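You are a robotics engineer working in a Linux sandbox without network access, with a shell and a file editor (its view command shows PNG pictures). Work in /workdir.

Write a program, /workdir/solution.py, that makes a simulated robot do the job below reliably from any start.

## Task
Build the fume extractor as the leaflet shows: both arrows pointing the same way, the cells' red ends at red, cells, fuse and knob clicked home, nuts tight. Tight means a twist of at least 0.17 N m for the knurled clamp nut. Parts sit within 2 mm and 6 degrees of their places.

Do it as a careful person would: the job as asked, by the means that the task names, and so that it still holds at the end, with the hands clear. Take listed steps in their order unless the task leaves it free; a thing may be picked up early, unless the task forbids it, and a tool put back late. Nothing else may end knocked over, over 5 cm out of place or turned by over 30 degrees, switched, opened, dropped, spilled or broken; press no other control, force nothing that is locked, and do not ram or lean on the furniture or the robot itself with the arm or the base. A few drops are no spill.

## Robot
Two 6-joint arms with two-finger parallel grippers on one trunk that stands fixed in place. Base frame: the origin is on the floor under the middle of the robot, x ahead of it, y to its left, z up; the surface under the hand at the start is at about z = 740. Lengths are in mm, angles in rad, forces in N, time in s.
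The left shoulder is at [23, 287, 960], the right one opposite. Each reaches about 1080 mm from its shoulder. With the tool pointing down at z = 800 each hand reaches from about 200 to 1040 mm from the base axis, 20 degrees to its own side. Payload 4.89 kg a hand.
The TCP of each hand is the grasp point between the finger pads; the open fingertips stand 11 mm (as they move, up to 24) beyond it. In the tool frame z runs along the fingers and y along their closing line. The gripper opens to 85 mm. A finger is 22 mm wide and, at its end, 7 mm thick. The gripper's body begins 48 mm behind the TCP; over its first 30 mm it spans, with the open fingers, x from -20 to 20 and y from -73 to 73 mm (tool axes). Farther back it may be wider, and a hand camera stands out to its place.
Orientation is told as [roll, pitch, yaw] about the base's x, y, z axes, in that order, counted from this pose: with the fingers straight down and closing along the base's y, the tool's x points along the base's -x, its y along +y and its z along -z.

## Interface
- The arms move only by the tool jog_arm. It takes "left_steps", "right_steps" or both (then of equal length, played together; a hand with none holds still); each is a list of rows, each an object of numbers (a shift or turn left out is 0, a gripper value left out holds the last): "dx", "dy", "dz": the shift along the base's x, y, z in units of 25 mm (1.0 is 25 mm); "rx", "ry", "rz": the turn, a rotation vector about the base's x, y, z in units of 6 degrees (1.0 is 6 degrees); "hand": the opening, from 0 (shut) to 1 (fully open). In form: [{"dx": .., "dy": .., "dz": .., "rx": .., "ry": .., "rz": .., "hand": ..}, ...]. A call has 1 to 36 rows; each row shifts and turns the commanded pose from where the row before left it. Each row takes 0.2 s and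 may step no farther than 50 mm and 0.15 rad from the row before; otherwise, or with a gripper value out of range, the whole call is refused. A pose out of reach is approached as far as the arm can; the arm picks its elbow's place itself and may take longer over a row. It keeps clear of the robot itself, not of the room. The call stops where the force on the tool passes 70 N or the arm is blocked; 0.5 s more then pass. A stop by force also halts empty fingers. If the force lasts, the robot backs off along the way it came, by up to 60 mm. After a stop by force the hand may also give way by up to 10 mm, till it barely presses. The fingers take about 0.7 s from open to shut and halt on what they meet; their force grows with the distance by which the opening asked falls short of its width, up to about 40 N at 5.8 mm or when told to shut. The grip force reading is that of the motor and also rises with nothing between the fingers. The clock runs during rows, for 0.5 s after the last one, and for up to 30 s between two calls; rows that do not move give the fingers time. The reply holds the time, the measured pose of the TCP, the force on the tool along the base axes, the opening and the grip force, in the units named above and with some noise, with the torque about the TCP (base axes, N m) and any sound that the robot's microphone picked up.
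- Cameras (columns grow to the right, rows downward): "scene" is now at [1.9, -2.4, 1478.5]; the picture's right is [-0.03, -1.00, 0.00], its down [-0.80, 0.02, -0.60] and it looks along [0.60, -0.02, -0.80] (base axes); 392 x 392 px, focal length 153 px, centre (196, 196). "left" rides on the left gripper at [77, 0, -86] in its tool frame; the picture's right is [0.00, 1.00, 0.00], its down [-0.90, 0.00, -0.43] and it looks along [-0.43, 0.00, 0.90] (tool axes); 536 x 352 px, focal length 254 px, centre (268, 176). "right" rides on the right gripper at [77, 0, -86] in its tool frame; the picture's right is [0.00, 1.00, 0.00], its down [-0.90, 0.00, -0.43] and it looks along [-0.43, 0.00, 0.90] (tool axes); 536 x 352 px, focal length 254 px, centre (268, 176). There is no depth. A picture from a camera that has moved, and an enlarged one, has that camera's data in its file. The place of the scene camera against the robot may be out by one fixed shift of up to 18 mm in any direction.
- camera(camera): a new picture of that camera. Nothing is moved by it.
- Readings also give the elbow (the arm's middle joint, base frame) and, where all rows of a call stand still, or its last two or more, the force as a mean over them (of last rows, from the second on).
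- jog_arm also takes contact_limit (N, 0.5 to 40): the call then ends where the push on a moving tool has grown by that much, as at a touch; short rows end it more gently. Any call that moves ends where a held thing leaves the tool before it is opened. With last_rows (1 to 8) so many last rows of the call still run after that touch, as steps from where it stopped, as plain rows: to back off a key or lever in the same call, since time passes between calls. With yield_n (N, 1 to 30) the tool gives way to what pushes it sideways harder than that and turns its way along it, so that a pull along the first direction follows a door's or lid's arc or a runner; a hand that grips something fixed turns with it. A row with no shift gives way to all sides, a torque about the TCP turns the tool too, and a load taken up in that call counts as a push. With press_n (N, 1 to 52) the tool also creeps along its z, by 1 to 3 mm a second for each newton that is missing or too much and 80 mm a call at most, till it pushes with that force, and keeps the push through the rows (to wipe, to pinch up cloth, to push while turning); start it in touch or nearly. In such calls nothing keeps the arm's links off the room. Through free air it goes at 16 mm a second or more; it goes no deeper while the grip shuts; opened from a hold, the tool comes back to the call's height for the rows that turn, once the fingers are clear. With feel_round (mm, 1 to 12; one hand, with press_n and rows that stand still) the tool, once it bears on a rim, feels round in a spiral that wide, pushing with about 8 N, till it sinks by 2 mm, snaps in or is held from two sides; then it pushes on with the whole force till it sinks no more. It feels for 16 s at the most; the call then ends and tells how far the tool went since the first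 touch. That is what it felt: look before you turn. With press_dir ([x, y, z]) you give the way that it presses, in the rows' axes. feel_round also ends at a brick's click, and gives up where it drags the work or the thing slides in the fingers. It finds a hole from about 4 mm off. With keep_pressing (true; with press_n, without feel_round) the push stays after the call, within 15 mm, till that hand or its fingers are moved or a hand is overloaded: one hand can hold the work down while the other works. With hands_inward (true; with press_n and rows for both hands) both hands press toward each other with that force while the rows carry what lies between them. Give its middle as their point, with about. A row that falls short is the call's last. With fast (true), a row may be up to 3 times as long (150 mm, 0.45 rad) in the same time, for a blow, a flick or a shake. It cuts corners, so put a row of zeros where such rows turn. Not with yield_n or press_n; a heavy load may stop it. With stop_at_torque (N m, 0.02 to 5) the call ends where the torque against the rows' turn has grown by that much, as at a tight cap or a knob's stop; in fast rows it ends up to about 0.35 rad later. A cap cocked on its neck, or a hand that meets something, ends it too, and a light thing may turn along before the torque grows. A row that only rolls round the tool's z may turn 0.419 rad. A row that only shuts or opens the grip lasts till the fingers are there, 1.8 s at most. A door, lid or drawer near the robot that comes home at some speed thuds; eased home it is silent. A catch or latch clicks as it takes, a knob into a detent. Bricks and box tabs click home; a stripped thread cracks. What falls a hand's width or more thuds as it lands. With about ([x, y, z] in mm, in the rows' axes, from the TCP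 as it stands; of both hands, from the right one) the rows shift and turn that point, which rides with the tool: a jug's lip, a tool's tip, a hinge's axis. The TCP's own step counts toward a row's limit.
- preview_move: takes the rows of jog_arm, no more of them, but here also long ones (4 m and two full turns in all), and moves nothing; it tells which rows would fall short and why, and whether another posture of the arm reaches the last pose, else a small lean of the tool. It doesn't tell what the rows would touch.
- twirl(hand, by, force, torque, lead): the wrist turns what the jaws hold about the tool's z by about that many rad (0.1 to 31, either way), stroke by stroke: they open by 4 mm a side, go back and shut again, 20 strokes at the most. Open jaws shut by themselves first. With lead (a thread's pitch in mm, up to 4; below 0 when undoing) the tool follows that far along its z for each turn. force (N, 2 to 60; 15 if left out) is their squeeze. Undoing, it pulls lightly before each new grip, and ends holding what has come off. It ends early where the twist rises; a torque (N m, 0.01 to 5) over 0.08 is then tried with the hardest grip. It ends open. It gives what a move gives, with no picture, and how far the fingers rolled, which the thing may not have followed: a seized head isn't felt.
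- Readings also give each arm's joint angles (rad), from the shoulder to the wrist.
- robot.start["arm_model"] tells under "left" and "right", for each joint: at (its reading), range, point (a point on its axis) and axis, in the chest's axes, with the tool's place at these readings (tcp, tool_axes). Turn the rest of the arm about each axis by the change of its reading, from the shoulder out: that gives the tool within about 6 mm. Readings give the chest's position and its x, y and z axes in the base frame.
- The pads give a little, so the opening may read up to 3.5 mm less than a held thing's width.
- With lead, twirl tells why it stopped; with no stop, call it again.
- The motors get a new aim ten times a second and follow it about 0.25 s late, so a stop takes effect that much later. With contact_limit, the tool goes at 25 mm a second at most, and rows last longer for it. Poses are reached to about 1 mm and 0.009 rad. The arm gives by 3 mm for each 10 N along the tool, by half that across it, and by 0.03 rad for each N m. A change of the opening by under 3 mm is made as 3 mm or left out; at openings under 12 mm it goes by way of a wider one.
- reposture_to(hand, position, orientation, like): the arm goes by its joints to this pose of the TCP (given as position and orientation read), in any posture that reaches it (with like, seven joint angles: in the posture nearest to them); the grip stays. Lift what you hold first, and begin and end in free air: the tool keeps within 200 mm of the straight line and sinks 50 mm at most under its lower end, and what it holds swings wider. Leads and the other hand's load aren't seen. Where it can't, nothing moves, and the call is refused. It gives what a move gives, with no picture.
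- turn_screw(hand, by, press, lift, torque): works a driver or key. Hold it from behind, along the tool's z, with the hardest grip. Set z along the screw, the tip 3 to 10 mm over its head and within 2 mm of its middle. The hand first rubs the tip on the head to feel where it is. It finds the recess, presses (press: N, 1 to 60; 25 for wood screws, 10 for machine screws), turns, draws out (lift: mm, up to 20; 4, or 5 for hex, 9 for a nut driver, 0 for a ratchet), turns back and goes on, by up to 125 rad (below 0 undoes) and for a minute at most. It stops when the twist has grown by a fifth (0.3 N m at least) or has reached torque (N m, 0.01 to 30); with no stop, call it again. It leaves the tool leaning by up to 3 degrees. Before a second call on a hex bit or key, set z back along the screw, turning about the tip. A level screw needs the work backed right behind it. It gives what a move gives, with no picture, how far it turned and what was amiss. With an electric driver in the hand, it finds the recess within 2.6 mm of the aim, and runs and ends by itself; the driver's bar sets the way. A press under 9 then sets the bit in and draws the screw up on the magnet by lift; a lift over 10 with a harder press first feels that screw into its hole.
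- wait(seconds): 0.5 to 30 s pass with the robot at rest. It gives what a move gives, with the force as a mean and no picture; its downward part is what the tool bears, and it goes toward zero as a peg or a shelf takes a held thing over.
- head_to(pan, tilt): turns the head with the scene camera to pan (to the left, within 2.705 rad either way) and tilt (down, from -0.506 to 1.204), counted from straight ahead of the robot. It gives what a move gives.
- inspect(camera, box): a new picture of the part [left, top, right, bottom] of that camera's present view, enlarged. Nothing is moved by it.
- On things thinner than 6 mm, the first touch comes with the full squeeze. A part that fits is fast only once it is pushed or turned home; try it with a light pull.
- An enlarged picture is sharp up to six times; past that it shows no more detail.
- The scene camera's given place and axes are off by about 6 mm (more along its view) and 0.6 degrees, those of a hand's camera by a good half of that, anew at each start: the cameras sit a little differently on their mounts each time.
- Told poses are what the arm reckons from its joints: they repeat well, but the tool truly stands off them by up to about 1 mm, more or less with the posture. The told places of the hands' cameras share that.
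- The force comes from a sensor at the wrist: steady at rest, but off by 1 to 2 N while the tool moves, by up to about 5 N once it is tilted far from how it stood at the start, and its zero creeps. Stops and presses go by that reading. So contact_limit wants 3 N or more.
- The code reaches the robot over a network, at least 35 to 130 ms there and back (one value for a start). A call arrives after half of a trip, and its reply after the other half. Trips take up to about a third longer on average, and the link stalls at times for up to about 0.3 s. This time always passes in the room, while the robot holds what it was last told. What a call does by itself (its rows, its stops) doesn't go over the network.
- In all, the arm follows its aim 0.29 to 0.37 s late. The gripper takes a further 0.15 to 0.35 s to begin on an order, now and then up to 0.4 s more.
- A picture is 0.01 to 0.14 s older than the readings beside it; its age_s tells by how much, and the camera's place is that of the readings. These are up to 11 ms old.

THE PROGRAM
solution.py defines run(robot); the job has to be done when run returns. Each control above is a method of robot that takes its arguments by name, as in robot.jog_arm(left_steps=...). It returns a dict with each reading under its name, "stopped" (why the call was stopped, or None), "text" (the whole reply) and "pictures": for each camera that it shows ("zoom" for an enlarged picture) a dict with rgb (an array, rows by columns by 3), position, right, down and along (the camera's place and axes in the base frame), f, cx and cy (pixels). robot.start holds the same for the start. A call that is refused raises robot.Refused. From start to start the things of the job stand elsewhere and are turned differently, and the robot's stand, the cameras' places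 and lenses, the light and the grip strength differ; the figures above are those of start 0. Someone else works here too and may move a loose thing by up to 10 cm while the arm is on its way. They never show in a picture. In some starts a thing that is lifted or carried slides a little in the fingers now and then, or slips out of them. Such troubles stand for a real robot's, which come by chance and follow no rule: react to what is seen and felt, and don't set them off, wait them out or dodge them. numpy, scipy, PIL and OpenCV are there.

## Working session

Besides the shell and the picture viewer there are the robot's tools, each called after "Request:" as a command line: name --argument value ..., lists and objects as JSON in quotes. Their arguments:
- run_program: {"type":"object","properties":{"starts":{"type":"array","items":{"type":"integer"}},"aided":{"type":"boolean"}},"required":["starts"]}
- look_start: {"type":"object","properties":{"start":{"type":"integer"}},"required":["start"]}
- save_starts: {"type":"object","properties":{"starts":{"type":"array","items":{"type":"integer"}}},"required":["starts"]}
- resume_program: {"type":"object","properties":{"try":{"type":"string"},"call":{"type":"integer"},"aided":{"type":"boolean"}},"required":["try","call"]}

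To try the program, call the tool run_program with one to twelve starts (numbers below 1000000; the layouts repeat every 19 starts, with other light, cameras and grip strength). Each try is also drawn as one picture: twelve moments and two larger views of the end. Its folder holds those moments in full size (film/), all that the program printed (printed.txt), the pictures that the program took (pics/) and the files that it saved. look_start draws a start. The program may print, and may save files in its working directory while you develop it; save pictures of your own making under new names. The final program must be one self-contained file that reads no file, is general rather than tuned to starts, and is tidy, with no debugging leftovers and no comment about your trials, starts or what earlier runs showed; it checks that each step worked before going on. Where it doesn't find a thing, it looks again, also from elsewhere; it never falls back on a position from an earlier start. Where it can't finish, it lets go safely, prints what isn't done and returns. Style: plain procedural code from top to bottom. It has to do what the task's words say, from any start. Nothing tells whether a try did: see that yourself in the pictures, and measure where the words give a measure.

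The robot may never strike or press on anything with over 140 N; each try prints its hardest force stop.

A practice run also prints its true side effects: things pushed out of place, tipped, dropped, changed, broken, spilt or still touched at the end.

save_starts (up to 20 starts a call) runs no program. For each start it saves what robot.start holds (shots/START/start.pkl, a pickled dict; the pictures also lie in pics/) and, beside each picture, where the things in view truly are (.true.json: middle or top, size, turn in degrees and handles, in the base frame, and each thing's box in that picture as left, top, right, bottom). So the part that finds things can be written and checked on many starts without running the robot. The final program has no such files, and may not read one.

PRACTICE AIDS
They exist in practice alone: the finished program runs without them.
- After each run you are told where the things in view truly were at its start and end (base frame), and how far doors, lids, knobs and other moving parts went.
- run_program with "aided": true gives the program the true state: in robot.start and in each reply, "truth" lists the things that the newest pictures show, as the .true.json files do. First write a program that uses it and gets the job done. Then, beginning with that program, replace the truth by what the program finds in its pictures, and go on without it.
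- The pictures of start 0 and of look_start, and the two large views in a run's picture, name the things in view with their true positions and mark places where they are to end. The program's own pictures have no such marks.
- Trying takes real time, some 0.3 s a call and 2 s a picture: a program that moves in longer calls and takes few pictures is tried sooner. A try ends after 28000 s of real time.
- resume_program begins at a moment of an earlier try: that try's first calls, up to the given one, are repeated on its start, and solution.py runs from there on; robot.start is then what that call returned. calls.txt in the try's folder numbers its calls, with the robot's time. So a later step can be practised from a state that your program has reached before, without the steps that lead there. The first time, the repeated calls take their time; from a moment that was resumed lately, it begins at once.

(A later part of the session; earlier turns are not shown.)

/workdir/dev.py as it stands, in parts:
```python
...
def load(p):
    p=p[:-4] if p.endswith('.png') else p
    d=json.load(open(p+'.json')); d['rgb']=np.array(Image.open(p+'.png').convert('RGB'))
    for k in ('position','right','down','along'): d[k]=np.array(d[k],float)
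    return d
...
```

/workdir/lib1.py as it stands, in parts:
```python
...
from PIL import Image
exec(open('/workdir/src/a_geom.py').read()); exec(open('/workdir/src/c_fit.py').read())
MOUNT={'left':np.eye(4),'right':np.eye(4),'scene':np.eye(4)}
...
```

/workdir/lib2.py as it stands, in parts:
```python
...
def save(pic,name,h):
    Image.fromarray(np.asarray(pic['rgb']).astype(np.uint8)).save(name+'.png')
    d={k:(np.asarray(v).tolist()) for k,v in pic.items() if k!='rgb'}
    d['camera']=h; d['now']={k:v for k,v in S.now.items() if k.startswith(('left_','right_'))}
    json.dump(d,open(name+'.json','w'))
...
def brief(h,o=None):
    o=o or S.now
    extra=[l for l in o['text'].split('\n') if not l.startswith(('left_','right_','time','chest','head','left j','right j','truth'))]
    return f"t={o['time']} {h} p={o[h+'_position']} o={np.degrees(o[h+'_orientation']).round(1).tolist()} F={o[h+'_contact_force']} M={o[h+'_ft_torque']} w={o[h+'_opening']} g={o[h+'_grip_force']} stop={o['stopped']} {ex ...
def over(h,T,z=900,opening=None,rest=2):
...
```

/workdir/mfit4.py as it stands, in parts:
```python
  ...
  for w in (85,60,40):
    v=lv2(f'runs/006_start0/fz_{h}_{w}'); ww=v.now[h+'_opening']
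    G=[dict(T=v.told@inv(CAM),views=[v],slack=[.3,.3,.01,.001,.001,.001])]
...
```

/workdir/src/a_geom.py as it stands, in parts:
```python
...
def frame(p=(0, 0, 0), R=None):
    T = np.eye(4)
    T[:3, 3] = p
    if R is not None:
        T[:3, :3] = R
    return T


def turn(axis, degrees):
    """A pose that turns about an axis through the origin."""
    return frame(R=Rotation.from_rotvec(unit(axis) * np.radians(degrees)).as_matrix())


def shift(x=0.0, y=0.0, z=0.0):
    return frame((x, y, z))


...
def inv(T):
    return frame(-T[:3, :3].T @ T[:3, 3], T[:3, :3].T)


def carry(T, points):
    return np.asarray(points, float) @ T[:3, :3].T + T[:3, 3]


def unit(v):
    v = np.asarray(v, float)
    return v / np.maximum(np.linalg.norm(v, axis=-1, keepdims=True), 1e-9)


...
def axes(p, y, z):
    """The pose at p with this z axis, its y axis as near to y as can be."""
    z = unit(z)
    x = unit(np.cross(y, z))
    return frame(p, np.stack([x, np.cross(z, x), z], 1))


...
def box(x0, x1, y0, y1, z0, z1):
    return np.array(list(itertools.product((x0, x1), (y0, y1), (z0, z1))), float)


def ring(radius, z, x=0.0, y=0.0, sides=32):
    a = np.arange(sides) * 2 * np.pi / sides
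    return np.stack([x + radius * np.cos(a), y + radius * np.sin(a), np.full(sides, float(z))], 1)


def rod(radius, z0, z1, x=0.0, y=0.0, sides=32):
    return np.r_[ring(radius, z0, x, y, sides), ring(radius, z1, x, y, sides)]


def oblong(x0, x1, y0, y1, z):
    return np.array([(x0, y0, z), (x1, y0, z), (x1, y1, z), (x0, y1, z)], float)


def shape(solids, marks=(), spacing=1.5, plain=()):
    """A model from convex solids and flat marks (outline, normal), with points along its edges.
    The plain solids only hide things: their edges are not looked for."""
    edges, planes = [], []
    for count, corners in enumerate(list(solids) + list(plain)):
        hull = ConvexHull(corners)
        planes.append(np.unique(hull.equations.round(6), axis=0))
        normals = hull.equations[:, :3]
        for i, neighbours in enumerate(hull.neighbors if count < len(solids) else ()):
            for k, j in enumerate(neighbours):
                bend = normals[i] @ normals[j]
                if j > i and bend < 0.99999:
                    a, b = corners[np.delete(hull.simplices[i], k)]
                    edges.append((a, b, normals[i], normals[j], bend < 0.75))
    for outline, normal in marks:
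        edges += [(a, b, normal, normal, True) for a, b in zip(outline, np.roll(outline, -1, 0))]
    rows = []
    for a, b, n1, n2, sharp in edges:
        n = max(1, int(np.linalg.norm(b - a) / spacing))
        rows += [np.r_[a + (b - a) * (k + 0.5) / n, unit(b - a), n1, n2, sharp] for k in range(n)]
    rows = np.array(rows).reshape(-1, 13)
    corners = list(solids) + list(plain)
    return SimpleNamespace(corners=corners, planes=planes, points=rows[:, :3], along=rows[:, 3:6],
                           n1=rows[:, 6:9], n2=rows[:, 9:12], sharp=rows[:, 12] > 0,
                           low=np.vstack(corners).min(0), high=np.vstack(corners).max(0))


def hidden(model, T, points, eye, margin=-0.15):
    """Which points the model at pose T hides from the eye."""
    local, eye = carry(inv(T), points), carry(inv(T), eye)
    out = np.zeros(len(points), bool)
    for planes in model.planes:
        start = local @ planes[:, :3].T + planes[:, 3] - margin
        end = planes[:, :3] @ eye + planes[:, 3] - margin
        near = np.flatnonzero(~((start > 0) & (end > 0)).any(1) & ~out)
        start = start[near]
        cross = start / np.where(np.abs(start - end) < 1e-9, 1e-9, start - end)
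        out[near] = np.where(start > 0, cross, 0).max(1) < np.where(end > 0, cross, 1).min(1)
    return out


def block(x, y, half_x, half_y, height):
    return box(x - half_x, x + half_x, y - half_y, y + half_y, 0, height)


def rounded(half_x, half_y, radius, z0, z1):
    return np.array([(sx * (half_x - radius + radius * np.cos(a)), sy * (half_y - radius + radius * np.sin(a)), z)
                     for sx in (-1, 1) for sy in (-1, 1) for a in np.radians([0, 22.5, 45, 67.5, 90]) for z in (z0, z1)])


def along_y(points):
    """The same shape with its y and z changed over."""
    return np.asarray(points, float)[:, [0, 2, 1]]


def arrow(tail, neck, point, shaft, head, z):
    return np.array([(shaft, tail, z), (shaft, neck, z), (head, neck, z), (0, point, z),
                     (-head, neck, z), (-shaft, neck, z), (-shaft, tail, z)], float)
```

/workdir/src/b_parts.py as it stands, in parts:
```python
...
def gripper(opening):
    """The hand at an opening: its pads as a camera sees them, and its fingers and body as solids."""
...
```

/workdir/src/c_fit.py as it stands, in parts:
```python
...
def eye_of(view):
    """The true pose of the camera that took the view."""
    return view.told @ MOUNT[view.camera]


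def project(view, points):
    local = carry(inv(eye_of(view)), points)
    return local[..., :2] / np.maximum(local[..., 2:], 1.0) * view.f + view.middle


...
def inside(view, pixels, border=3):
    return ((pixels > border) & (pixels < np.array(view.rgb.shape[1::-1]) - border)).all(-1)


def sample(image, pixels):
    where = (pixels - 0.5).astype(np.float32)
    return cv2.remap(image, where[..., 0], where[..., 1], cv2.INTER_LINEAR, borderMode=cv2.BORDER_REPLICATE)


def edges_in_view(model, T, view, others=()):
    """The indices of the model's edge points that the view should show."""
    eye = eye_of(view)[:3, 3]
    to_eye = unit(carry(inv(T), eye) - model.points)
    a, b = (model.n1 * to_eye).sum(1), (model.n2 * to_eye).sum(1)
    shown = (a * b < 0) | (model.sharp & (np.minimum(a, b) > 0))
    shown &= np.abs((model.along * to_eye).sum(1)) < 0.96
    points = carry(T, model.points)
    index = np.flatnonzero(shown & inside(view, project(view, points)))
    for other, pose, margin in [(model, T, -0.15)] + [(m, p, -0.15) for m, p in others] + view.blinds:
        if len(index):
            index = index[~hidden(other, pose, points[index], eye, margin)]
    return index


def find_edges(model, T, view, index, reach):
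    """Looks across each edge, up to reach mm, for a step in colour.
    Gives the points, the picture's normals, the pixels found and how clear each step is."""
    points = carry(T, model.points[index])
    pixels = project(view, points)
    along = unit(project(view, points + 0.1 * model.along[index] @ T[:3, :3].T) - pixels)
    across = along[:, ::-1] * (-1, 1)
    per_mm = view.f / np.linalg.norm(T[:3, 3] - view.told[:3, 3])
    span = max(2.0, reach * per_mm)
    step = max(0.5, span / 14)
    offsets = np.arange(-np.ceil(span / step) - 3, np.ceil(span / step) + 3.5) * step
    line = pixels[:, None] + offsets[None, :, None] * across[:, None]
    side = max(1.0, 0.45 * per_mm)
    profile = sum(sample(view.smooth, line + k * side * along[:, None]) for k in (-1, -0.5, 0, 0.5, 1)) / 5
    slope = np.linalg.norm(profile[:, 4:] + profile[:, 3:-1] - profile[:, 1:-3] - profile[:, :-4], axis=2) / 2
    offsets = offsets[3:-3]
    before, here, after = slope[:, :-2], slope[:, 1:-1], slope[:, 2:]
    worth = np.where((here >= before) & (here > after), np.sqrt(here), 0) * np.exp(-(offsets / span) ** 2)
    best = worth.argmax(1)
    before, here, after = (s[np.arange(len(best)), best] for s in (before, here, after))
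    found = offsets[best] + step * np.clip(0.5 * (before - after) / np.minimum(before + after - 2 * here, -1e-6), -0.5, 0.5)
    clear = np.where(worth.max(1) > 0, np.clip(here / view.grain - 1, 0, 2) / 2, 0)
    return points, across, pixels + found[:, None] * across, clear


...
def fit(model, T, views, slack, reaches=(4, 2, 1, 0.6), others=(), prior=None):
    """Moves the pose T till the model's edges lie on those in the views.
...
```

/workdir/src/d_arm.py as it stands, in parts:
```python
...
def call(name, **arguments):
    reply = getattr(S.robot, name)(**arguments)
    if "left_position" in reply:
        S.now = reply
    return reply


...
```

View /workdir/pics/a.png

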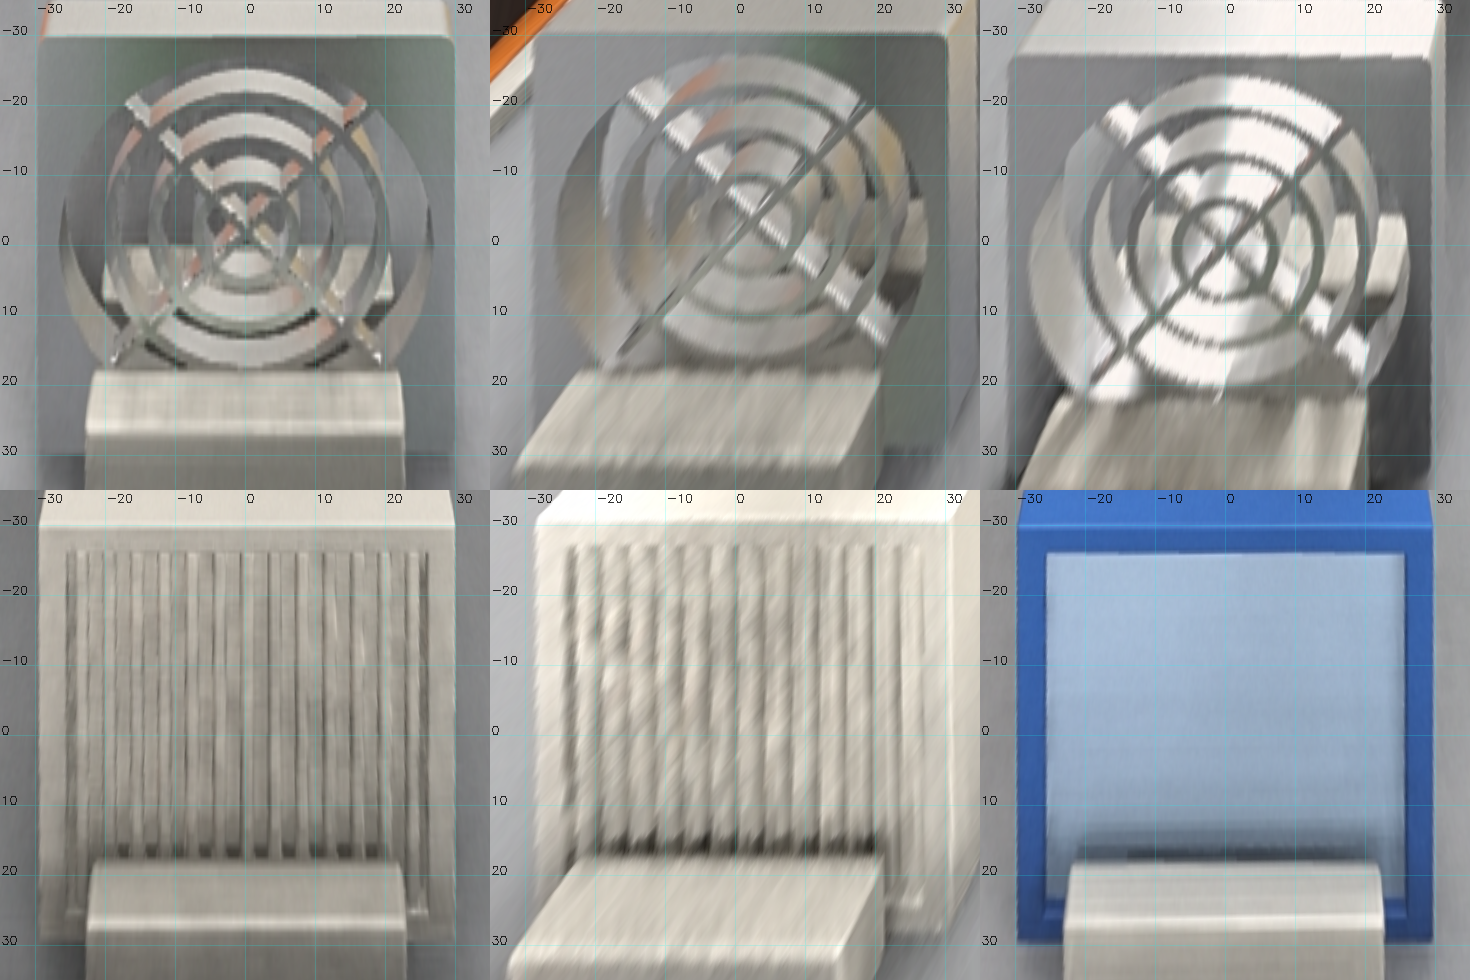

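```bash
cd /workdir && python3 - <<'E'
s=open('src/a_geom.py').read()
old=s[s.index("    corners = list(solids) + list(plain)\n"):s.index("def block(")]
new='''    corners = list(solids) + list(plain)
    middles = np.array([c.mean(0) for c in corners])
    return SimpleNamespace(corners=corners, planes=planes, middles=middles, points=rows[:, :3], along=rows[:, 3:6],
                           radii=np.array([np.linalg.norm(c - m, axis=1).max() for c, m in zip(corners, middles)]),
                           n1=rows[:, 6:9], n2=rows[:, 9:12], sharp=rows[:, 12] > 0, hull=np.vstack(corners))


def hidden(model, T, points, eye, margin=-0.15):
    """Which points the model at pose T hides from the eye."""
    local, eye = carry(inv(T), points), carry(inv(T), eye)
    out = np.zeros(len(points), bool)
    middle = local.mean(0)
    share = np.clip((model.middles - middle) @ (eye - middle) / np.sum((eye - middle) ** 2), 0, 1)
    apart = np.linalg.norm(model.middles - middle - share[:, None] * (eye - middle), axis=1) - model.radii - margin
    for k in np.flatnonzero(apart < np.linalg.norm(local - middle, axis=1).max()):
        planes = model.planes[k]
        start = local @ planes[:, :3].T + planes[:, 3] - margin
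        end = planes[:, :3] @ eye + planes[:, 3] - margin
        near = np.flatnonzero(~((start > 0) & (end > 0)).any(1) & ~out)
        start = start[near]
        cross = start / np.where(np.abs(start - end) < 1e-9, 1e-9, start - end)
        out[near] = np.where(start > 0, cross, 0).max(1) < np.where(end > 0, cross, 1).min(1)
    return out


def skin(solid, count=120):
    """Points spread over a convex solid's surface, with their normals."""
    hull = ConvexHull(solid)
    a, b, c = np.moveaxis(solid[hull.simplices], 1, 0)
    area = np.cumsum(np.linalg.norm(np.cross(b - a, c - a), axis=1))
    k = np.arange(count) + 0.5
    face = np.searchsorted(area, k / count * area[-1])
    u, v = np.sqrt(k * 0.7549 % 1)[:, None], (k * 0.5698 % 1)[:, None]
    return a[face] * (1 - u) + b[face] * u * (1 - v) + c[face] * u * v, hull.equations[face, :3]


'''
s=s.replace(old,new)
open('src/a_geom.py','w').write(s)
E
cat > src/b2_kinds.py <<'E'


# ---------------------------------------------------------------- the loose parts, each in the axes it has when built in

def spins(axis, count):
    return [turn(axis, 360 * k / count) for k in range(count)]


def upright(up):
    """The turn that brings this axis of a part to the top."""
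    return inv(axes((0, 0, 0), X if abs(up[1]) > 0.9 else Y, up))


def patch(points, normal):
    return np.asarray(points, float), np.tile(normal, (len(points), 1))


def kind(name, model, paint, alike, ups, round_about=None):
    """paint: colours with the spots that show them. alike: the turns that leave the part as it was.
    ups: the axes that may point up while it lies. round_about: the axis of a round part."""
    middle = (model.hull.min(0) + model.hull.max(0)) / 2
    size = np.ptp(model.hull, axis=0).max()
    rests, turns = [], np.array(alike)[:, :3, :3]
    for up, yaw in itertools.product(ups, range(0, 360, 10 if size > 50 else 15)):
        rest = turn(Z, yaw) @ upright(up)
        if all(np.einsum("ij,kij->k", other[:3, :3].T @ rest[:3, :3], turns).max() < 2.99 for other in rests):
            rests.append(rest)
    return SimpleNamespace(name=name, model=model, paint=paint, alike=alike, ups=ups, rests=rests,
                           round_about=round_about, middle=middle, size=size)


def plate_kind(name, thick, colour, inner):
    body = box(-30, 30, -thick / 2, thick / 2, -30, 30)
    marks = [(along_y(outline) + side * thick / 2 * Y, side * Y) for outline in inner for side in (-1, 1)]
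    points, normals = skin(body, 500)
    rim = np.abs(points[:, [0, 2]]).max(1) > 26.5
    return kind(name, shape([body], marks), [(colour, points[rim], normals[rim])],
                [a @ b for a in spins(Y, 4) for b in spins(Z, 2)], [Z, Y])


def fan_kind():
    body = along_y(rounded(30, 30, 2.3, -12.5, 12.5))
    marks = [(carry(side, arrow(10.6, -1.95, -10.8, 1.8, 5.55, 30)), side[:3, 2]) for side in spins(Y, 4)]
    marks += [(along_y(ring(radius, side * 12.5)), side * Y) for radius, side in ((27.85, 1), (27.85, -1), (11, -1))]
    paint = [("black", *skin(body)), ("white", *patch(along_y(ring(6, -12.5, sides=8)), -Y)),
             ("black", *patch(along_y(ring(6, 12.5, sides=8)), Y))]
    for side in spins(Y, 4):
        head = np.array([(-3, -3.6, 30), (3, -3.6, 30), (0, -6, 30)])
        paint += [("white", *patch(carry(side, head), side[:3, 2])),
                  ("black", *patch(carry(side, head[:2] * (1.3, -1, 1)), side[:3, 2]))]
    return kind("fan", shape([body], marks), paint, spins(Y, 4), [Z, Y, -Y])


def cell_kind():
    red, purple = along_y(rod(9.25, -31.85, -22.3)), along_y(rod(9.25, -22.3, 31.85))
    model = shape([red, purple], [(along_y(ring(6.85, 31.85)), Y)], 1.2, plain=[along_y(rod(3.9, -33.2, -31.85, sides=8))])
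    return kind("cell", model, [("purple", *skin(purple)), ("red", *skin(red))], spins(Y, 72), [Z], Y)


def fuse_kind():
    body = box(-2.3, 2.3, -9.4, 9.4, 6.5, 18.5)
    blades = [box(-0.33, 0.33, y - 2.6, y + 2.6, 0, 6.5) for y in (-4.6, 4.6)]
    return kind("fuse", shape([body] + blades, spacing=0.7), [("yellow", *skin(body))], spins(Z, 2), [X, Z])


def knob_kind():
    body = np.r_[rod(9.8, 0, 15.3), ring(9.3, 15.8)]
    paint = [("red", *skin(body)), ("red", *patch(ring(1.5, 15.8, sides=6), Z)), ("hole", *patch(ring(1.5, 0, sides=6), -Z))]
    return kind("knob", shape([body], [(ring(3.15, 0, sides=16), -Z)], 0.8), paint, spins(Z, 72), [Z, X, -Z], Z)


def nut_kind():
    body, hub = carry(turn(Z, 15), rod(12, 6, 16, sides=12)), rod(6.5, 0, 6)
    marks = [(ring(2.8, 0, sides=16), -Z), (ring(2.8, 16, sides=16), Z)]
    return kind("nut", shape([body, hub], marks, 0.8), [("black", *skin(body)), ("black", *skin(hub))],
                spins(Z, 12), [Z, X, -Z], Z)


def cover_kind():
    plate, handle = rounded(47.45, 71.45, 5, 0, 4), box(-6, 6, -19.8, 19.8, 4, 25.6)
    marks = [(ring(2.9, 4, side * 39.45, side * 57.9, 16), Z) for side in (-1, 1)]
    return kind("cover", shape([plate, handle], marks, 2.0), [("grey", *skin(plate))], spins(Z, 2), [Z])


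FRAME = [oblong(-26, 26, -26, 26, 0)]
FAN, CELL, FUSE, KNOB, NUT, COVER = fan_kind(), cell_kind(), fuse_kind(), knob_kind(), nut_kind(), cover_kind()
DUST = plate_kind("dust filter", 6, "blue", FRAME)
PLEATED = plate_kind("pleated filter", 14, "pale", FRAME)
CARBON = plate_kind("carbon filter", 10, "green", FRAME)
GUARD = plate_kind("wire guard", 3, "plain", [ring(radius, 0) for radius in (27, 20.7, 14.1)])
E
cat > src/c2_find.py <<'E'


# ---------------------------------------------------------------- recognising a part

COLOURS = {  # hue (degrees) with its tolerance, saturation from and to, brightness from and to (the table's is 1)
    "red": (0, 13, 0.5, 1, 0.2, 9), "orange": (24, 10, 0.5, 1, 0.3, 9), "yellow": (50, 13, 0.45, 1, 0.35, 9),
    "green": (135, 35, 0.28, 1, 0.2, 9), "blue": (216, 14, 0.5, 1, 0.25, 9), "purple": (260, 22, 0.38, 1, 0.2, 9),
    "black": (0, 180, 0, 0.6, 0, 0.42), "grey": (0, 180, 0, 0.35, 0.2, 0.68), "white": (0, 180, 0, 0.22, 0.55, 9),
    "pale": (0, 180, 0, 0.13, 0.6, 9), "plain": (0, 180, 0, 0.3, 0.35, 9), "hole": (0, 180, 0, 1, 0, 0.45)}


def tint(view, colour):
    """Where the view shows the colour."""
    if colour not in view.maps:
        hue, within, least, most, dark, bright = COLOURS[colour]
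        h, s, v = cv2.split(cv2.cvtColor(view.smooth / 190, cv2.COLOR_RGB2HSV))
        found = (np.abs((h - hue + 180) % 360 - 180) <= within) & (s >= least) & (s <= most) & (v >= dark) & (v <= bright)
        view.maps[colour] = found.astype(np.float32)
    return view.maps[colour]


def edge_maps(view, width):
    """For eight directions, where an edge that faces that way lies within about width pixels."""
    width = int(np.clip(round(width), 1, 12))
    if width not in view.maps:
        image = cv2.GaussianBlur(view.smooth, (0, 0), 0.3 + 0.15 * width)
        dx, dy = (cv2.Sobel(image, cv2.CV_32F, *order) / 8 for order in ((1, 0), (0, 1)))
        xx, yy, xy = (dx * dx).sum(2), (dy * dy).sum(2), (dx * dy).sum(2)
        strength = np.sqrt(xx + yy) * (1.5 + 0.15 * width) / view.grain
        strength = np.clip(strength - 1, 0, None) / (strength + 2)
        facing = np.arctan2(2 * xy, xx - yy)
        disc = cv2.getStructuringElement(cv2.MORPH_ELLIPSE, (width // 2 * 2 + 1,) * 2)
        maps = np.array([cv2.GaussianBlur(cv2.dilate(strength * np.clip(np.cos(facing - k * np.pi / 4), 0, 1) ** 2, disc),
                                          (0, 0), 0.5 * width) for k in range(8)], np.float32)
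        view.maps[width] = maps - 0.6 * maps.mean(0)
    return view.maps[width]


def cells_of(view, points, shifts):
    """The picture's cell for each point under each shift, as a flat index."""
    eye, (rows, columns) = eye_of(view), view.rgb.shape[:2]
    local = carry(inv(eye), points).astype(np.float32).T[:, None] + (shifts @ eye[:3, :3]).astype(np.float32).T[:, :, None]
    u, v = local[:2] * (view.f / np.maximum(local[2], 1)) + view.middle[:, None, None].astype(np.float32)
    return np.clip(v, 0, rows - 1).astype(int) * columns + np.clip(u, 0, columns - 1).astype(int)


def colour_match(paint, model, T, views, shifts, others):
    """For each shift, how well the views show the model's colours where they should."""
    total, weights = np.zeros(len(shifts)), 1e-6
    if not paint:
        return total
    points, normals = (np.vstack([p[k] for p in paint]) for k in (1, 2))
    group = np.concatenate([[k] * len(p[1]) for k, p in enumerate(paint)])
    points, normals = carry(T, points), normals @ T[:3, :3].T
    for view in views:
        facing = (unit(view.told[:3, 3] - points) * normals).sum(1)
        index = unhidden(view, points, np.flatnonzero(facing > 0.15), [(model, T), *others])
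        for k in np.unique(group[index]):
            spots = index[group[index] == k][:40]
            weight = (2.0 if k == 0 else 1.0) * facing[spots].mean() * min(1.0, len(spots) / min(8, len(paint[k][1])))
            total += weight * tint(view, paint[k][0]).ravel()[cells_of(view, points[spots], shifts)].mean(1)
            weights += weight
    return total / weights


def match(model, paint, T, views, step, counts, others=()):
    """Tries the pose under a grid of shifts. Gives the best score with its pose."""
    shifts = step * np.stack(np.meshgrid(*[np.arange(-n, n + 1) for n in counts]), -1).reshape(-1, 3)
    total, seen = np.zeros(len(shifts)), 10
    for view in views:
        index = edges_in_view(model, T, view, others, most=240)
        if len(index):
            points = carry(T, model.points[index])
            along = project(view, points + 0.1 * model.along[index] @ T[:3, :3].T) - project(view, points)
            facing = np.round(np.arctan2(along[:, 0], -along[:, 1]) / (np.pi / 8)).astype(int) % 8
            maps = edge_maps(view, step * view.f / np.linalg.norm(T[:3, 3] - view.told[:3, 3]))
            total += maps.ravel()[cells_of(view, points, shifts) + facing * maps[0].size].sum(1)
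            seen += len(index)
    score = total / seen
    best = np.argsort(-score)[:150]
    score = score[best] + 0.4 * colour_match(paint, model, T, views, shifts[best], others)
    return score.max(), frame(shifts[best[score.argmax()]]) @ T


def about(point, change, T):
    """The pose T turned about a point."""
    return frame(point) @ change @ frame(-np.asarray(point)) @ T


def settle(kind, T, views, others, slack=(3, 3, 3, 8, 8, 8), reaches=(2.5, 1.5, 1, 0.6)):
    """Fits a part from near its pose, and rates the result by edges and colours."""
    found = fit(kind.model, T, views, slack, reaches, others)
    found.colour = colour_match(kind.paint, kind.model, found.T, views, np.zeros((1, 3)), others)[0]
    found.worth = found.support * min(1.0, found.count / 60) * found.colour
    return found


def recognise(kind, poses, views, others, spread=5):
    """The best pose of the part that can be reached from these rough ones."""
    step = 1.5 + kind.size / 45
    rough = [match(kind.model, kind.paint, T, views, step, (spread, spread, 3), others) for T in poses]
    fits = []
    for score, T in sorted(rough, key=lambda r: -r[0])[:4]:
        for degrees in (9, 9, 4):
            middle = carry(T, kind.middle)
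            near = [T] + [about(middle, turn(axis, side * degrees), T) for axis in (X, Y, Z) for side in (-1, 1)]
            score, T = max((match(kind.model, kind.paint, N, views, step * 0.6, (2, 2, 2), others) for N in near),
                           key=lambda r: r[0])
        fits.append(settle(kind, T, views, others))
    return max(fits, key=lambda f: f.worth)


def lying_at(kind, place):
    """The poses in which the part might lie with its middle over a place on a surface."""
    poses = [rest @ frame(-kind.middle) for rest in kind.rests]
    return [frame(place - Z * carry(T, kind.model.hull)[:, 2].min()) @ T for T in poses]
E
python3 - <<'E'
s=open('/workdir/src/c_fit.py').read()
old=s[s.index("def edges_in_view"):s.index("def find_edges")]
new='''def unhidden(view, points, index, others):
    """Those of the indices whose points the view shows."""
    index = index[inside(view, project(view, points[index]))]
    for model, pose, margin in [(model, pose, -0.15) for model, pose in others] + view.blinds:
        if len(index):
            index = index[~hidden(model, pose, points[index], eye_of(view)[:3, 3], margin)]
    return index


def edges_in_view(model, T, view, others=(), most=10 ** 6):
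    """The indices of the model's edge points that the view should show."""
    to_eye = unit(carry(inv(T), eye_of(view)[:3, 3]) - model.points)
    a, b = (model.n1 * to_eye).sum(1), (model.n2 * to_eye).sum(1)
    shown = (a * b < 0) | (model.sharp & (np.minimum(a, b) > 0))
    index = np.flatnonzero(shown & (np.abs((model.along * to_eye).sum(1)) < 0.96))
    return unhidden(view, carry(T, model.points), index[::1 + len(index) // most], [(model, T), *others])


'''
open('/workdir/src/c_fit.py','w').write(s.replace(old,new))
E
cat > dv.py <<'E'
"""development helpers: load saved pictures as views, draw overlays"""
import json, glob, os, sys, time, pickle
from PIL import Image
for _f in sorted(glob.glob('/workdir/src/[a-c]*.py')): exec(compile(open(_f).read(),_f,'exec'))
np.set_printoptions(suppress=True,precision=2,linewidth=200)
MOUNT={'left':np.eye(4),'right':np.eye(4),'scene':np.eye(4)}
DOWN=frame(R=np.diag([-1.,1.,-1.]))
def gain(k,cam='left'):
    s=np.array(Image.open(f'/workdir/shots/{k}/pics/000_{cam}.png').convert('RGB')); return 190/np.median(s[:200].reshape(-1,3),0)
def lv(p,cam,g=1.0):
    p=p[:-4] if p.endswith('.png') else p
    d=json.load(open(p+'.json')); rgb=np.array(Image.open(p+'.png').convert('RGB'))
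    R=Rotation.from_matrix(np.stack([d['right'],d['down'],d['along']],1)).as_matrix()
    sm=cv2.GaussianBlur((rgb*g).astype(np.float32),(0,0),0.7)
    return SimpleNamespace(rgb=rgb,smooth=sm,told=frame(d['position'],R),f=d['f'],middle=np.array([d['cx'],d['cy']]),camera=cam,blinds=[],grain=3.0,name=p,maps={})
def overlay(view,items,s=2,others=()):
    im=cv2.resize(view.rgb,None,fx=s,fy=s,interpolation=cv2.INTER_CUBIC)
    for k,(m,T) in enumerate(items):
        idx=edges_in_view(m,T,view,others)
        for u in project(view,carry(T,m.points[idx])):
            cv2.circle(im,(int((u[0]*s-0.5)*16),int((u[1]*s-0.5)*16)),14,[(0,255,0),(0,255,255),(255,0,255),(0,0,255)][k%4],-1,cv2.LINE_AA,4)
    return im
def sheet(ims,out,cols=2):
    h=max(i.shape[0] for i in ims); w=max(i.shape[1] for i in ims); rows=(len(ims)+cols-1)//cols
    W=np.zeros((h*rows,w*cols,3),np.uint8)
    for k,i in enumerate(ims): W[(k//cols)*h:(k//cols)*h+i.shape[0],(k%cols)*w:(k%cols)*w+i.shape[1]]=i
    Image.fromarray(W).save(out)
def lv2(p,g=1.0):
    p=p[:-4] if p.endswith('.png') else p
    d=json.load(open(p+'.json')); v=lv(p,d['camera'],g); v.now=d['now']
    v.tools={h:frame(v.now[h+'_position'],Rotation.from_euler('xyz',v.now[h+'_orientation']).as_matrix())@DOWN for h in('left','right')}
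    v.blinds=[(gripper(round(v.now[v.camera+'_opening'])).blind,v.tools[v.camera],1.5)]
    return v
E
cat > t9.py <<'E'
t0=__import__('time').time()
from dv import *
print('load',time.time()-t0,[(k.name,len(k.rests),len(k.model.points)) for k in (FAN,CELL,FUSE,KNOB,NUT,COVER,DUST,GUARD)])
cal=pickle.load(open('cal9.pkl','rb'))
K=dict(fan=FAN,cell=CELL,fuse=FUSE,knob=KNOB,nut=NUT,cover=COVER,guard=GUARD)
rng=np.random.default_rng(0); ims=[]
for k in (0,1,6,10):
    MOUNT['left'],H=cal[k]; H=H@shift(.45,-.07,.35); g=gain(k)
    for line in open(f'runs/009_start{k}/printed.txt'):
        if not line[0].isdigit(): continue
        n,t=line.split(' ',1); t=eval(t)
        fs=sorted(glob.glob(f'runs/009_start{k}/*[a-z]{n}_*.png'))
        if not fs: continue
        key=os.path.basename(fs[0]).split(n+'_')[0]
        kd=K.get(key) or {'dust':DUST,'pleated':PLEATED,'carbon':CARBON}[t['name'].split()[0]]
        vs=[lv2(f,g) for f in fs][:2]
        P=np.array([*(np.array(t['centre'][:2])+rng.uniform(-6,6,2)),H[2,3]-3])
        t0=time.time(); others=[(HOUSING,H),(FIXTURES,H)]
        r=recognise(kd,lying_at(kd,P),vs,others)
        print(k,kd.name,f'{time.time()-t0:.1f}s sup {r.support:.2f} col {r.colour:.2f} n {r.count}',carry(r.T,kd.middle)-t['centre'],'up',r.T[2,:3],t['tilt'],r.doubt[:3])
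        ims.append(cv2.resize(overlay(vs[1],[(kd.model,r.T)],1,others),None,fx=.7,fy=.7,interpolation=cv2.INTER_AREA))
sheet(ims,'pics/a.png',4)
E
python3 t9.py
```

```text
load 0.9829413890838623 [('fan', 54, 1000), ('cell', 36, 1824), ('fuse', 36, 332), ('knob', 26, 848), ('nut', 28, 632), ('cover', 18, 676), ('dust filter', 27, 608), ('wire guard', 27, 712)]
0 wire guard 1.3s sup 0.83 col 1.00 n 667 [ 0.24  0.27 -0.32] up [0. 0. 1.] 0 [0.09 0.09 0.26]
0 dust filter 1.1s sup 0.87 col 0.94 n 579 [ 0.5   0.05 -1.41] up [-0.  0.  1.] 0 [0.09 0.09 0.33]
0 pleated filter 1.1s sup 0.88 col 0.99 n 601 [ 0.11  0.42 -0.55] up [0.01 0.   1.  ] 0 [0.1  0.09 0.31]
0 carbon filter 1.0s sup 0.92 col 1.00 n 587 [ 0.73  0.16 -1.29] up [0. 0. 1.] 0 [0.08 0.09 0.31]
0 fan 1.7s sup 0.86 col 0.93 n 863 [-0.03  0.37  0.74] up [ 0. -1.  0.] 90 [0.06 0.13 0.12]
0 cover 1.1s sup 0.70 col 0.99 n 844 [-0.03  0.28 -0.57] up [-0.14  0.02  0.99] 8 [0.08 0.08 0.14]
0 cell 1.4s sup 0.85 col 0.85 n 330 [ 0.61  0.24 -0.68] up [-0.32 -0.01  0.95] 4 [0.17 0.15 0.26]
0 nut 1.0s sup 0.81 col 0.74 n 353 [-0.55  0.92  1.  ] up [ 1.   -0.06 -0.  ] 90 [0.36 0.17 0.1 ]
0 cell 1.3s sup 0.86 col 0.85 n 329 [ 0.58  0.27 -0.69] up [-0.22 -0.    0.98] 4 [0.15 0.17 0.26]
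0 nut 0.9s sup 0.91 col 0.56 n 332 [0.08 0.08 0.21] up [-0. -0.  1.] 0 [0.25 0.24 0.21]
0 fuse 0.6s sup 0.89 col 0.92 n 192 [ 0.13  0.6  -0.05] up [-0.01 -0.    1.  ] 0 [0.61 0.6  0.43]
0 knob 0.9s sup 0.79 col 0.80 n 392 [ 0.38  0.37 -1.41] up [-0.01 -0.01  1.  ] 0 [0.18 0.16 0.27]
1 cover 1.0s sup 0.72 col 0.65 n 811 [-0.53 -0.26  0.69] up [-0. -0.  1.] 0 [0.06 0.08 0.14]
1 cell 1.2s sup 0.87 col 0.90 n 342 [-0.36 -0.37  0.96] up [-0.01  0.01  1.  ] 0 [0.08 0.15 0.29]
1 fuse 0.9s sup 0.92 col 0.98 n 446 [-0.56 -0.22  1.35] up [ 1.   -0.   -0.01] 90 [0.32 0.12 0.08]
6 fan 1.5s sup 0.93 col 0.82 n 532 [ 0.73 -0.02 -1.06] up [ 0. -0.  1.] 0 [0.07 0.1  0.19]
6 cover 1.0s sup 0.73 col 0.39 n 790 [ 0.2   0.16 -0.41] up [0.   0.16 0.99] 9 [0.06 0.09 0.13]
6 fuse 0.9s sup 0.92 col 0.91 n 446 [ 0.62  0.43 -0.58] up [ 1.   -0.01 -0.01] 90 [0.33 0.13 0.08]
6 knob 0.9s sup 0.79 col 0.80 n 336 [ 0.25 -0.18 -0.89] up [ 1.   -0.04  0.03] 86 [0.32 0.17 0.15]
10 fan 1.5s sup 0.91 col 0.75 n 728 [ 0.75  0.26 -0.48] up [0.   1.   0.03] 89 [0.07 0.15 0.07]
```

View /workdir/pics/a.png

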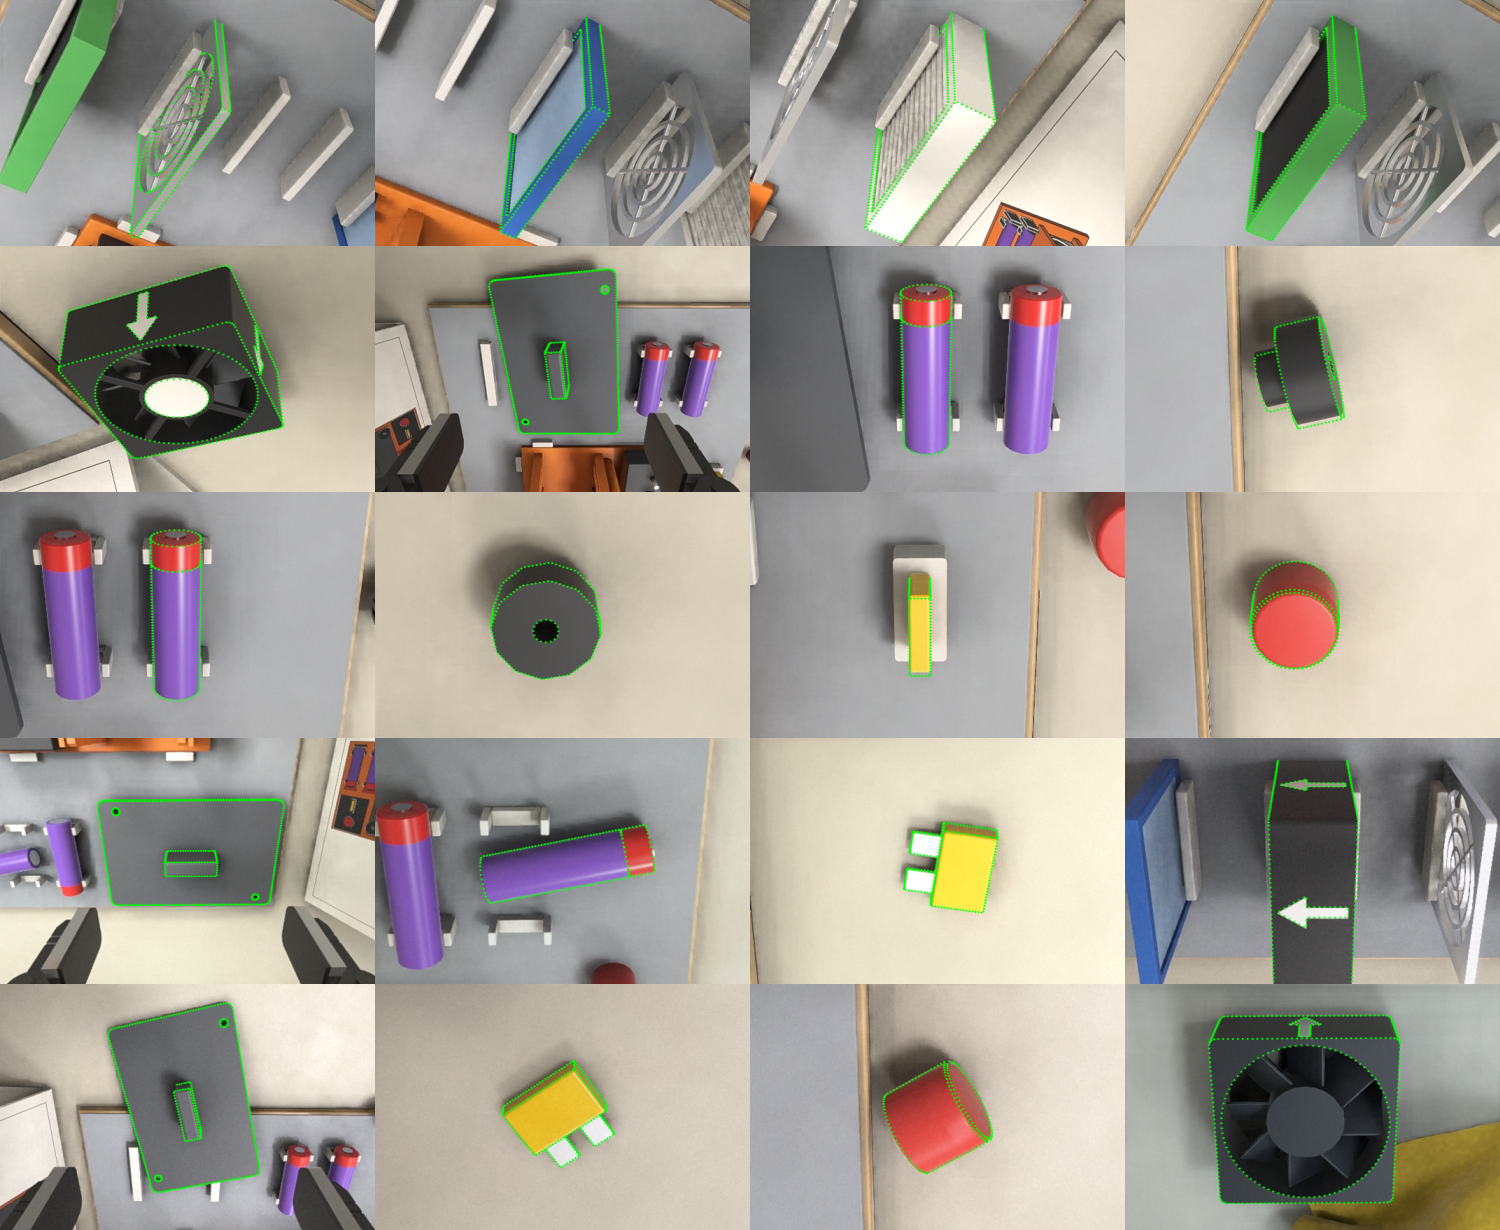

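```bash
cd /workdir && cat > t10.py <<'E'
from dv import *
cal=pickle.load(open('cal9.pkl','rb'))
K=dict(fan=FAN,cell=CELL,fuse=FUSE,knob=KNOB,nut=NUT,cover=COVER,guard=GUARD)
st={}
for k in (0,1,6,10):
    MOUNT['left'],H=cal[k]; H=H@shift(.45,-.07,.35); g=gain(k)
    for line in open(f'runs/009_start{k}/printed.txt'):
        if not line[0].isdigit(): continue
        n,t=line.split(' ',1); t=eval(t)
        fs=sorted(glob.glob(f'runs/009_start{k}/*[a-z]{n}_*.png'))
        if not fs: continue
        key=os.path.basename(fs[0]).split(n+'_')[0]
        kd=K.get(key) or {'dust':DUST,'pleated':PLEATED,'carbon':CARBON}[t['name'].split()[0]]
        vs=[lv2(f,g) for f in fs]
        P=np.array([*t['centre'][:2],H[2,3]-3]); others=[(HOUSING,H),(FIXTURES,H)]
        r=recognise(kd,lying_at(kd,P),vs[:2],others,3)
        for v in vs:
            hsv=cv2.cvtColor(v.smooth/190,cv2.COLOR_RGB2HSV); top=np.percentile(hsv[...,2],85)
            for c,p,nn in kd.paint:
                p=carry(r.T,p); f=(unit(v.told[:3,3]-p)*(nn@r.T[:3,:3].T)).sum(1)
                i=unhidden(v,p,np.flatnonzero(f>0.15),[(kd.model,r.T)]+others)
                if len(i):
                    a=sample(hsv,project(v,p[i])[None])[0]; a=np.c_[a,a[:,2]/top]
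                    if c=='red': a[:,0]=(a[:,0]+180)%360-180
                    st.setdefault((kd.name,c,k),[]).append(a)
for key in sorted(st):
    a=np.vstack(st[key]); print(key,len(a),*[np.percentile(a[:,j],[10,50,90]) for j in range(4)])
E
python3 t10.py
```

```text
('carbon filter', 'green', 0) 252 [125.27 127.06 131.17] [0.36 0.45 0.49] [0.57 0.81 1.05] [0.48 0.7  0.87]
('cell', 'purple', 0) 666 [247.71 257.46 259.12] [0.3  0.53 0.56] [0.6  0.99 1.29] [0.53 0.91 1.12]
('cell', 'purple', 1) 324 [249.61 257.52 259.15] [0.29 0.52 0.56] [0.64 1.09 1.37] [0.52 0.9  1.09]
('cell', 'red', 0) 481 [-42.99  -1.5    0.66] [0.38 0.63 0.71] [0.58 1.   1.24] [0.55 0.9  1.09]
('cell', 'red', 1) 259 [-24.78  -2.82  -0.28] [0.38 0.63 0.7 ] [0.68 1.07 1.35] [0.57 0.89 1.05]
('cover', 'grey', 0) 308 [214.54 216.57 218.9 ] [0.14 0.15 0.16] [0.43 0.57 0.67] [0.38 0.52 0.59]
('cover', 'grey', 1) 206 [219.19 221.89 224.43] [0.14 0.16 0.17] [0.41 0.65 0.74] [0.39 0.52 0.59]
('cover', 'grey', 6) 260 [215.81 219.99 223.15] [0.14 0.17 0.18] [0.49 0.63 0.74] [0.38 0.5  0.54]
('dust filter', 'blue', 0) 213 [218.66 219.97 221.6 ] [0.47 0.66 0.7 ] [0.67 0.92 1.21] [0.63 0.87 1.1 ]
('fan', 'black', 0) 171 [ 61.75 196.36 223.5 ] [0.02 0.05 0.1 ] [0.13 0.32 0.58] [0.12 0.31 0.55]
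('fan', 'black', 6) 340 [209.86 221.58 250.2 ] [0.07 0.11 0.16] [0.13 0.34 0.54] [0.12 0.31 0.49]
('fan', 'black', 10) 370 [ 45.96 219.96 227.26] [0.02 0.12 0.22] [0.15 0.34 0.45] [0.14 0.3  0.43]
('fan', 'white', 0) 39 [188.99 199.66 211.55] [0.03 0.04 0.07] [1.04 1.22 1.42] [0.91 1.19 1.31]
('fan', 'white', 6) 52 [214.89 218.65 302.38] [0.05 0.1  0.14] [0.66 1.25 1.57] [0.63 1.12 1.44]
('fan', 'white', 10) 24 [ 31.87 215.79 235.86] [0.01 0.03 0.15] [0.58 0.79 1.07] [0.51 0.72 1.  ]
('fuse', 'yellow', 0) 315 [42.24 47.22 54.43] [0.38 0.64 0.78] [0.7  1.01 1.29] [0.59 0.97 1.19]
('fuse', 'yellow', 1) 354 [43.96 50.06 55.81] [0.46 0.71 0.77] [0.83 1.29 1.37] [0.73 1.06 1.12]
('fuse', 'yellow', 6) 331 [41.84 49.12 50.61] [0.29 0.75 0.8 ] [0.75 1.27 1.39] [0.62 1.04 1.14]
('knob', 'hole', 6) 18 [ 1.38  2.36 60.74] [0.59 0.8  0.92] [0.35 0.47 0.54] [0.26 0.34 0.42]
('knob', 'red', 0) 402 [-0.56  2.    5.25] [0.4  0.6  0.66] [0.58 0.96 1.22] [0.49 0.84 1.01]
('knob', 'red', 6) 408 [-2.51  1.46  7.8 ] [0.36 0.58 0.65] [0.61 0.94 1.33] [0.46 0.72 0.99]
('nut', 'black', 0) 875 [ 42.72 208.52 222.97] [0.02 0.07 0.11] [0.19 0.3  0.52] [0.18 0.29 0.45]
('pleated filter', 'pale', 0) 175 [202.43 207.62 211.82] [0.05 0.06 0.1 ] [0.89 1.2  1.42] [0.76 1.02 1.26]
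('wire guard', 'plain', 0) 176 [197.01 214.37 218.09] [0.09 0.14 0.16] [0.62 0.8  1.17] [0.57 0.74 1.07]
```

```bash
cd /workdir && cat runs/008_start0/solution.py; cut -c1-220 runs/008_start0/printed.txt | head -70
```

```text
import sys
sys.path.insert(0,'/workdir')
from lib1 import *
def run(robot):
    init(robot)
    go('right',at(450,-500,1050))
    T0=at(600,-55,950); go('left',T0,still=3)
    cmd=np.zeros(6); log=[]
    def mv(rows):
        nonlocal cmd
        for r in rows: cmd=cmd+r
        call('jog_arm',left_steps=[dict(zip(['dx','dy','dz','rx','ry','rz'],map(float,np.r_[np.array(r[:3])/25,np.array(r[3:])/6]))) for r in rows]+[{'dx':0.}])
        p=np.r_[np.array(S.now['left_position'])-T0[:3,3],np.degrees(S.now['left_orientation'])]
        log.append((np.sum(rows,0).tolist(),len(rows),cmd.tolist(),p.tolist(),S.now['left_joint angles']))
    e=np.eye(6)
    for k in range(20): mv([e[0]*0.2])
    for k in range(20): mv([-e[0]*0.2])
    for k in range(10): mv([e[0]*1.3])
    for k in range(10): mv([-e[0]*1.3])
    for k in range(8): mv([e[1]*2.3])
    for k in range(8): mv([-e[1]*2.3])
    for k in range(10): mv([e[0]*3,e[0]*0,-e[0]*2.9])
    for k in range(10): mv([-e[2]*1.0]*5)
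    for k in range(15): mv([e[5]*0.1])
    for k in range(15): mv([e[4]*0.1])
    for k in range(10): mv([e[3]*2,-e[3]*1.9])
    json.dump(log,open('log.json','w'))
```

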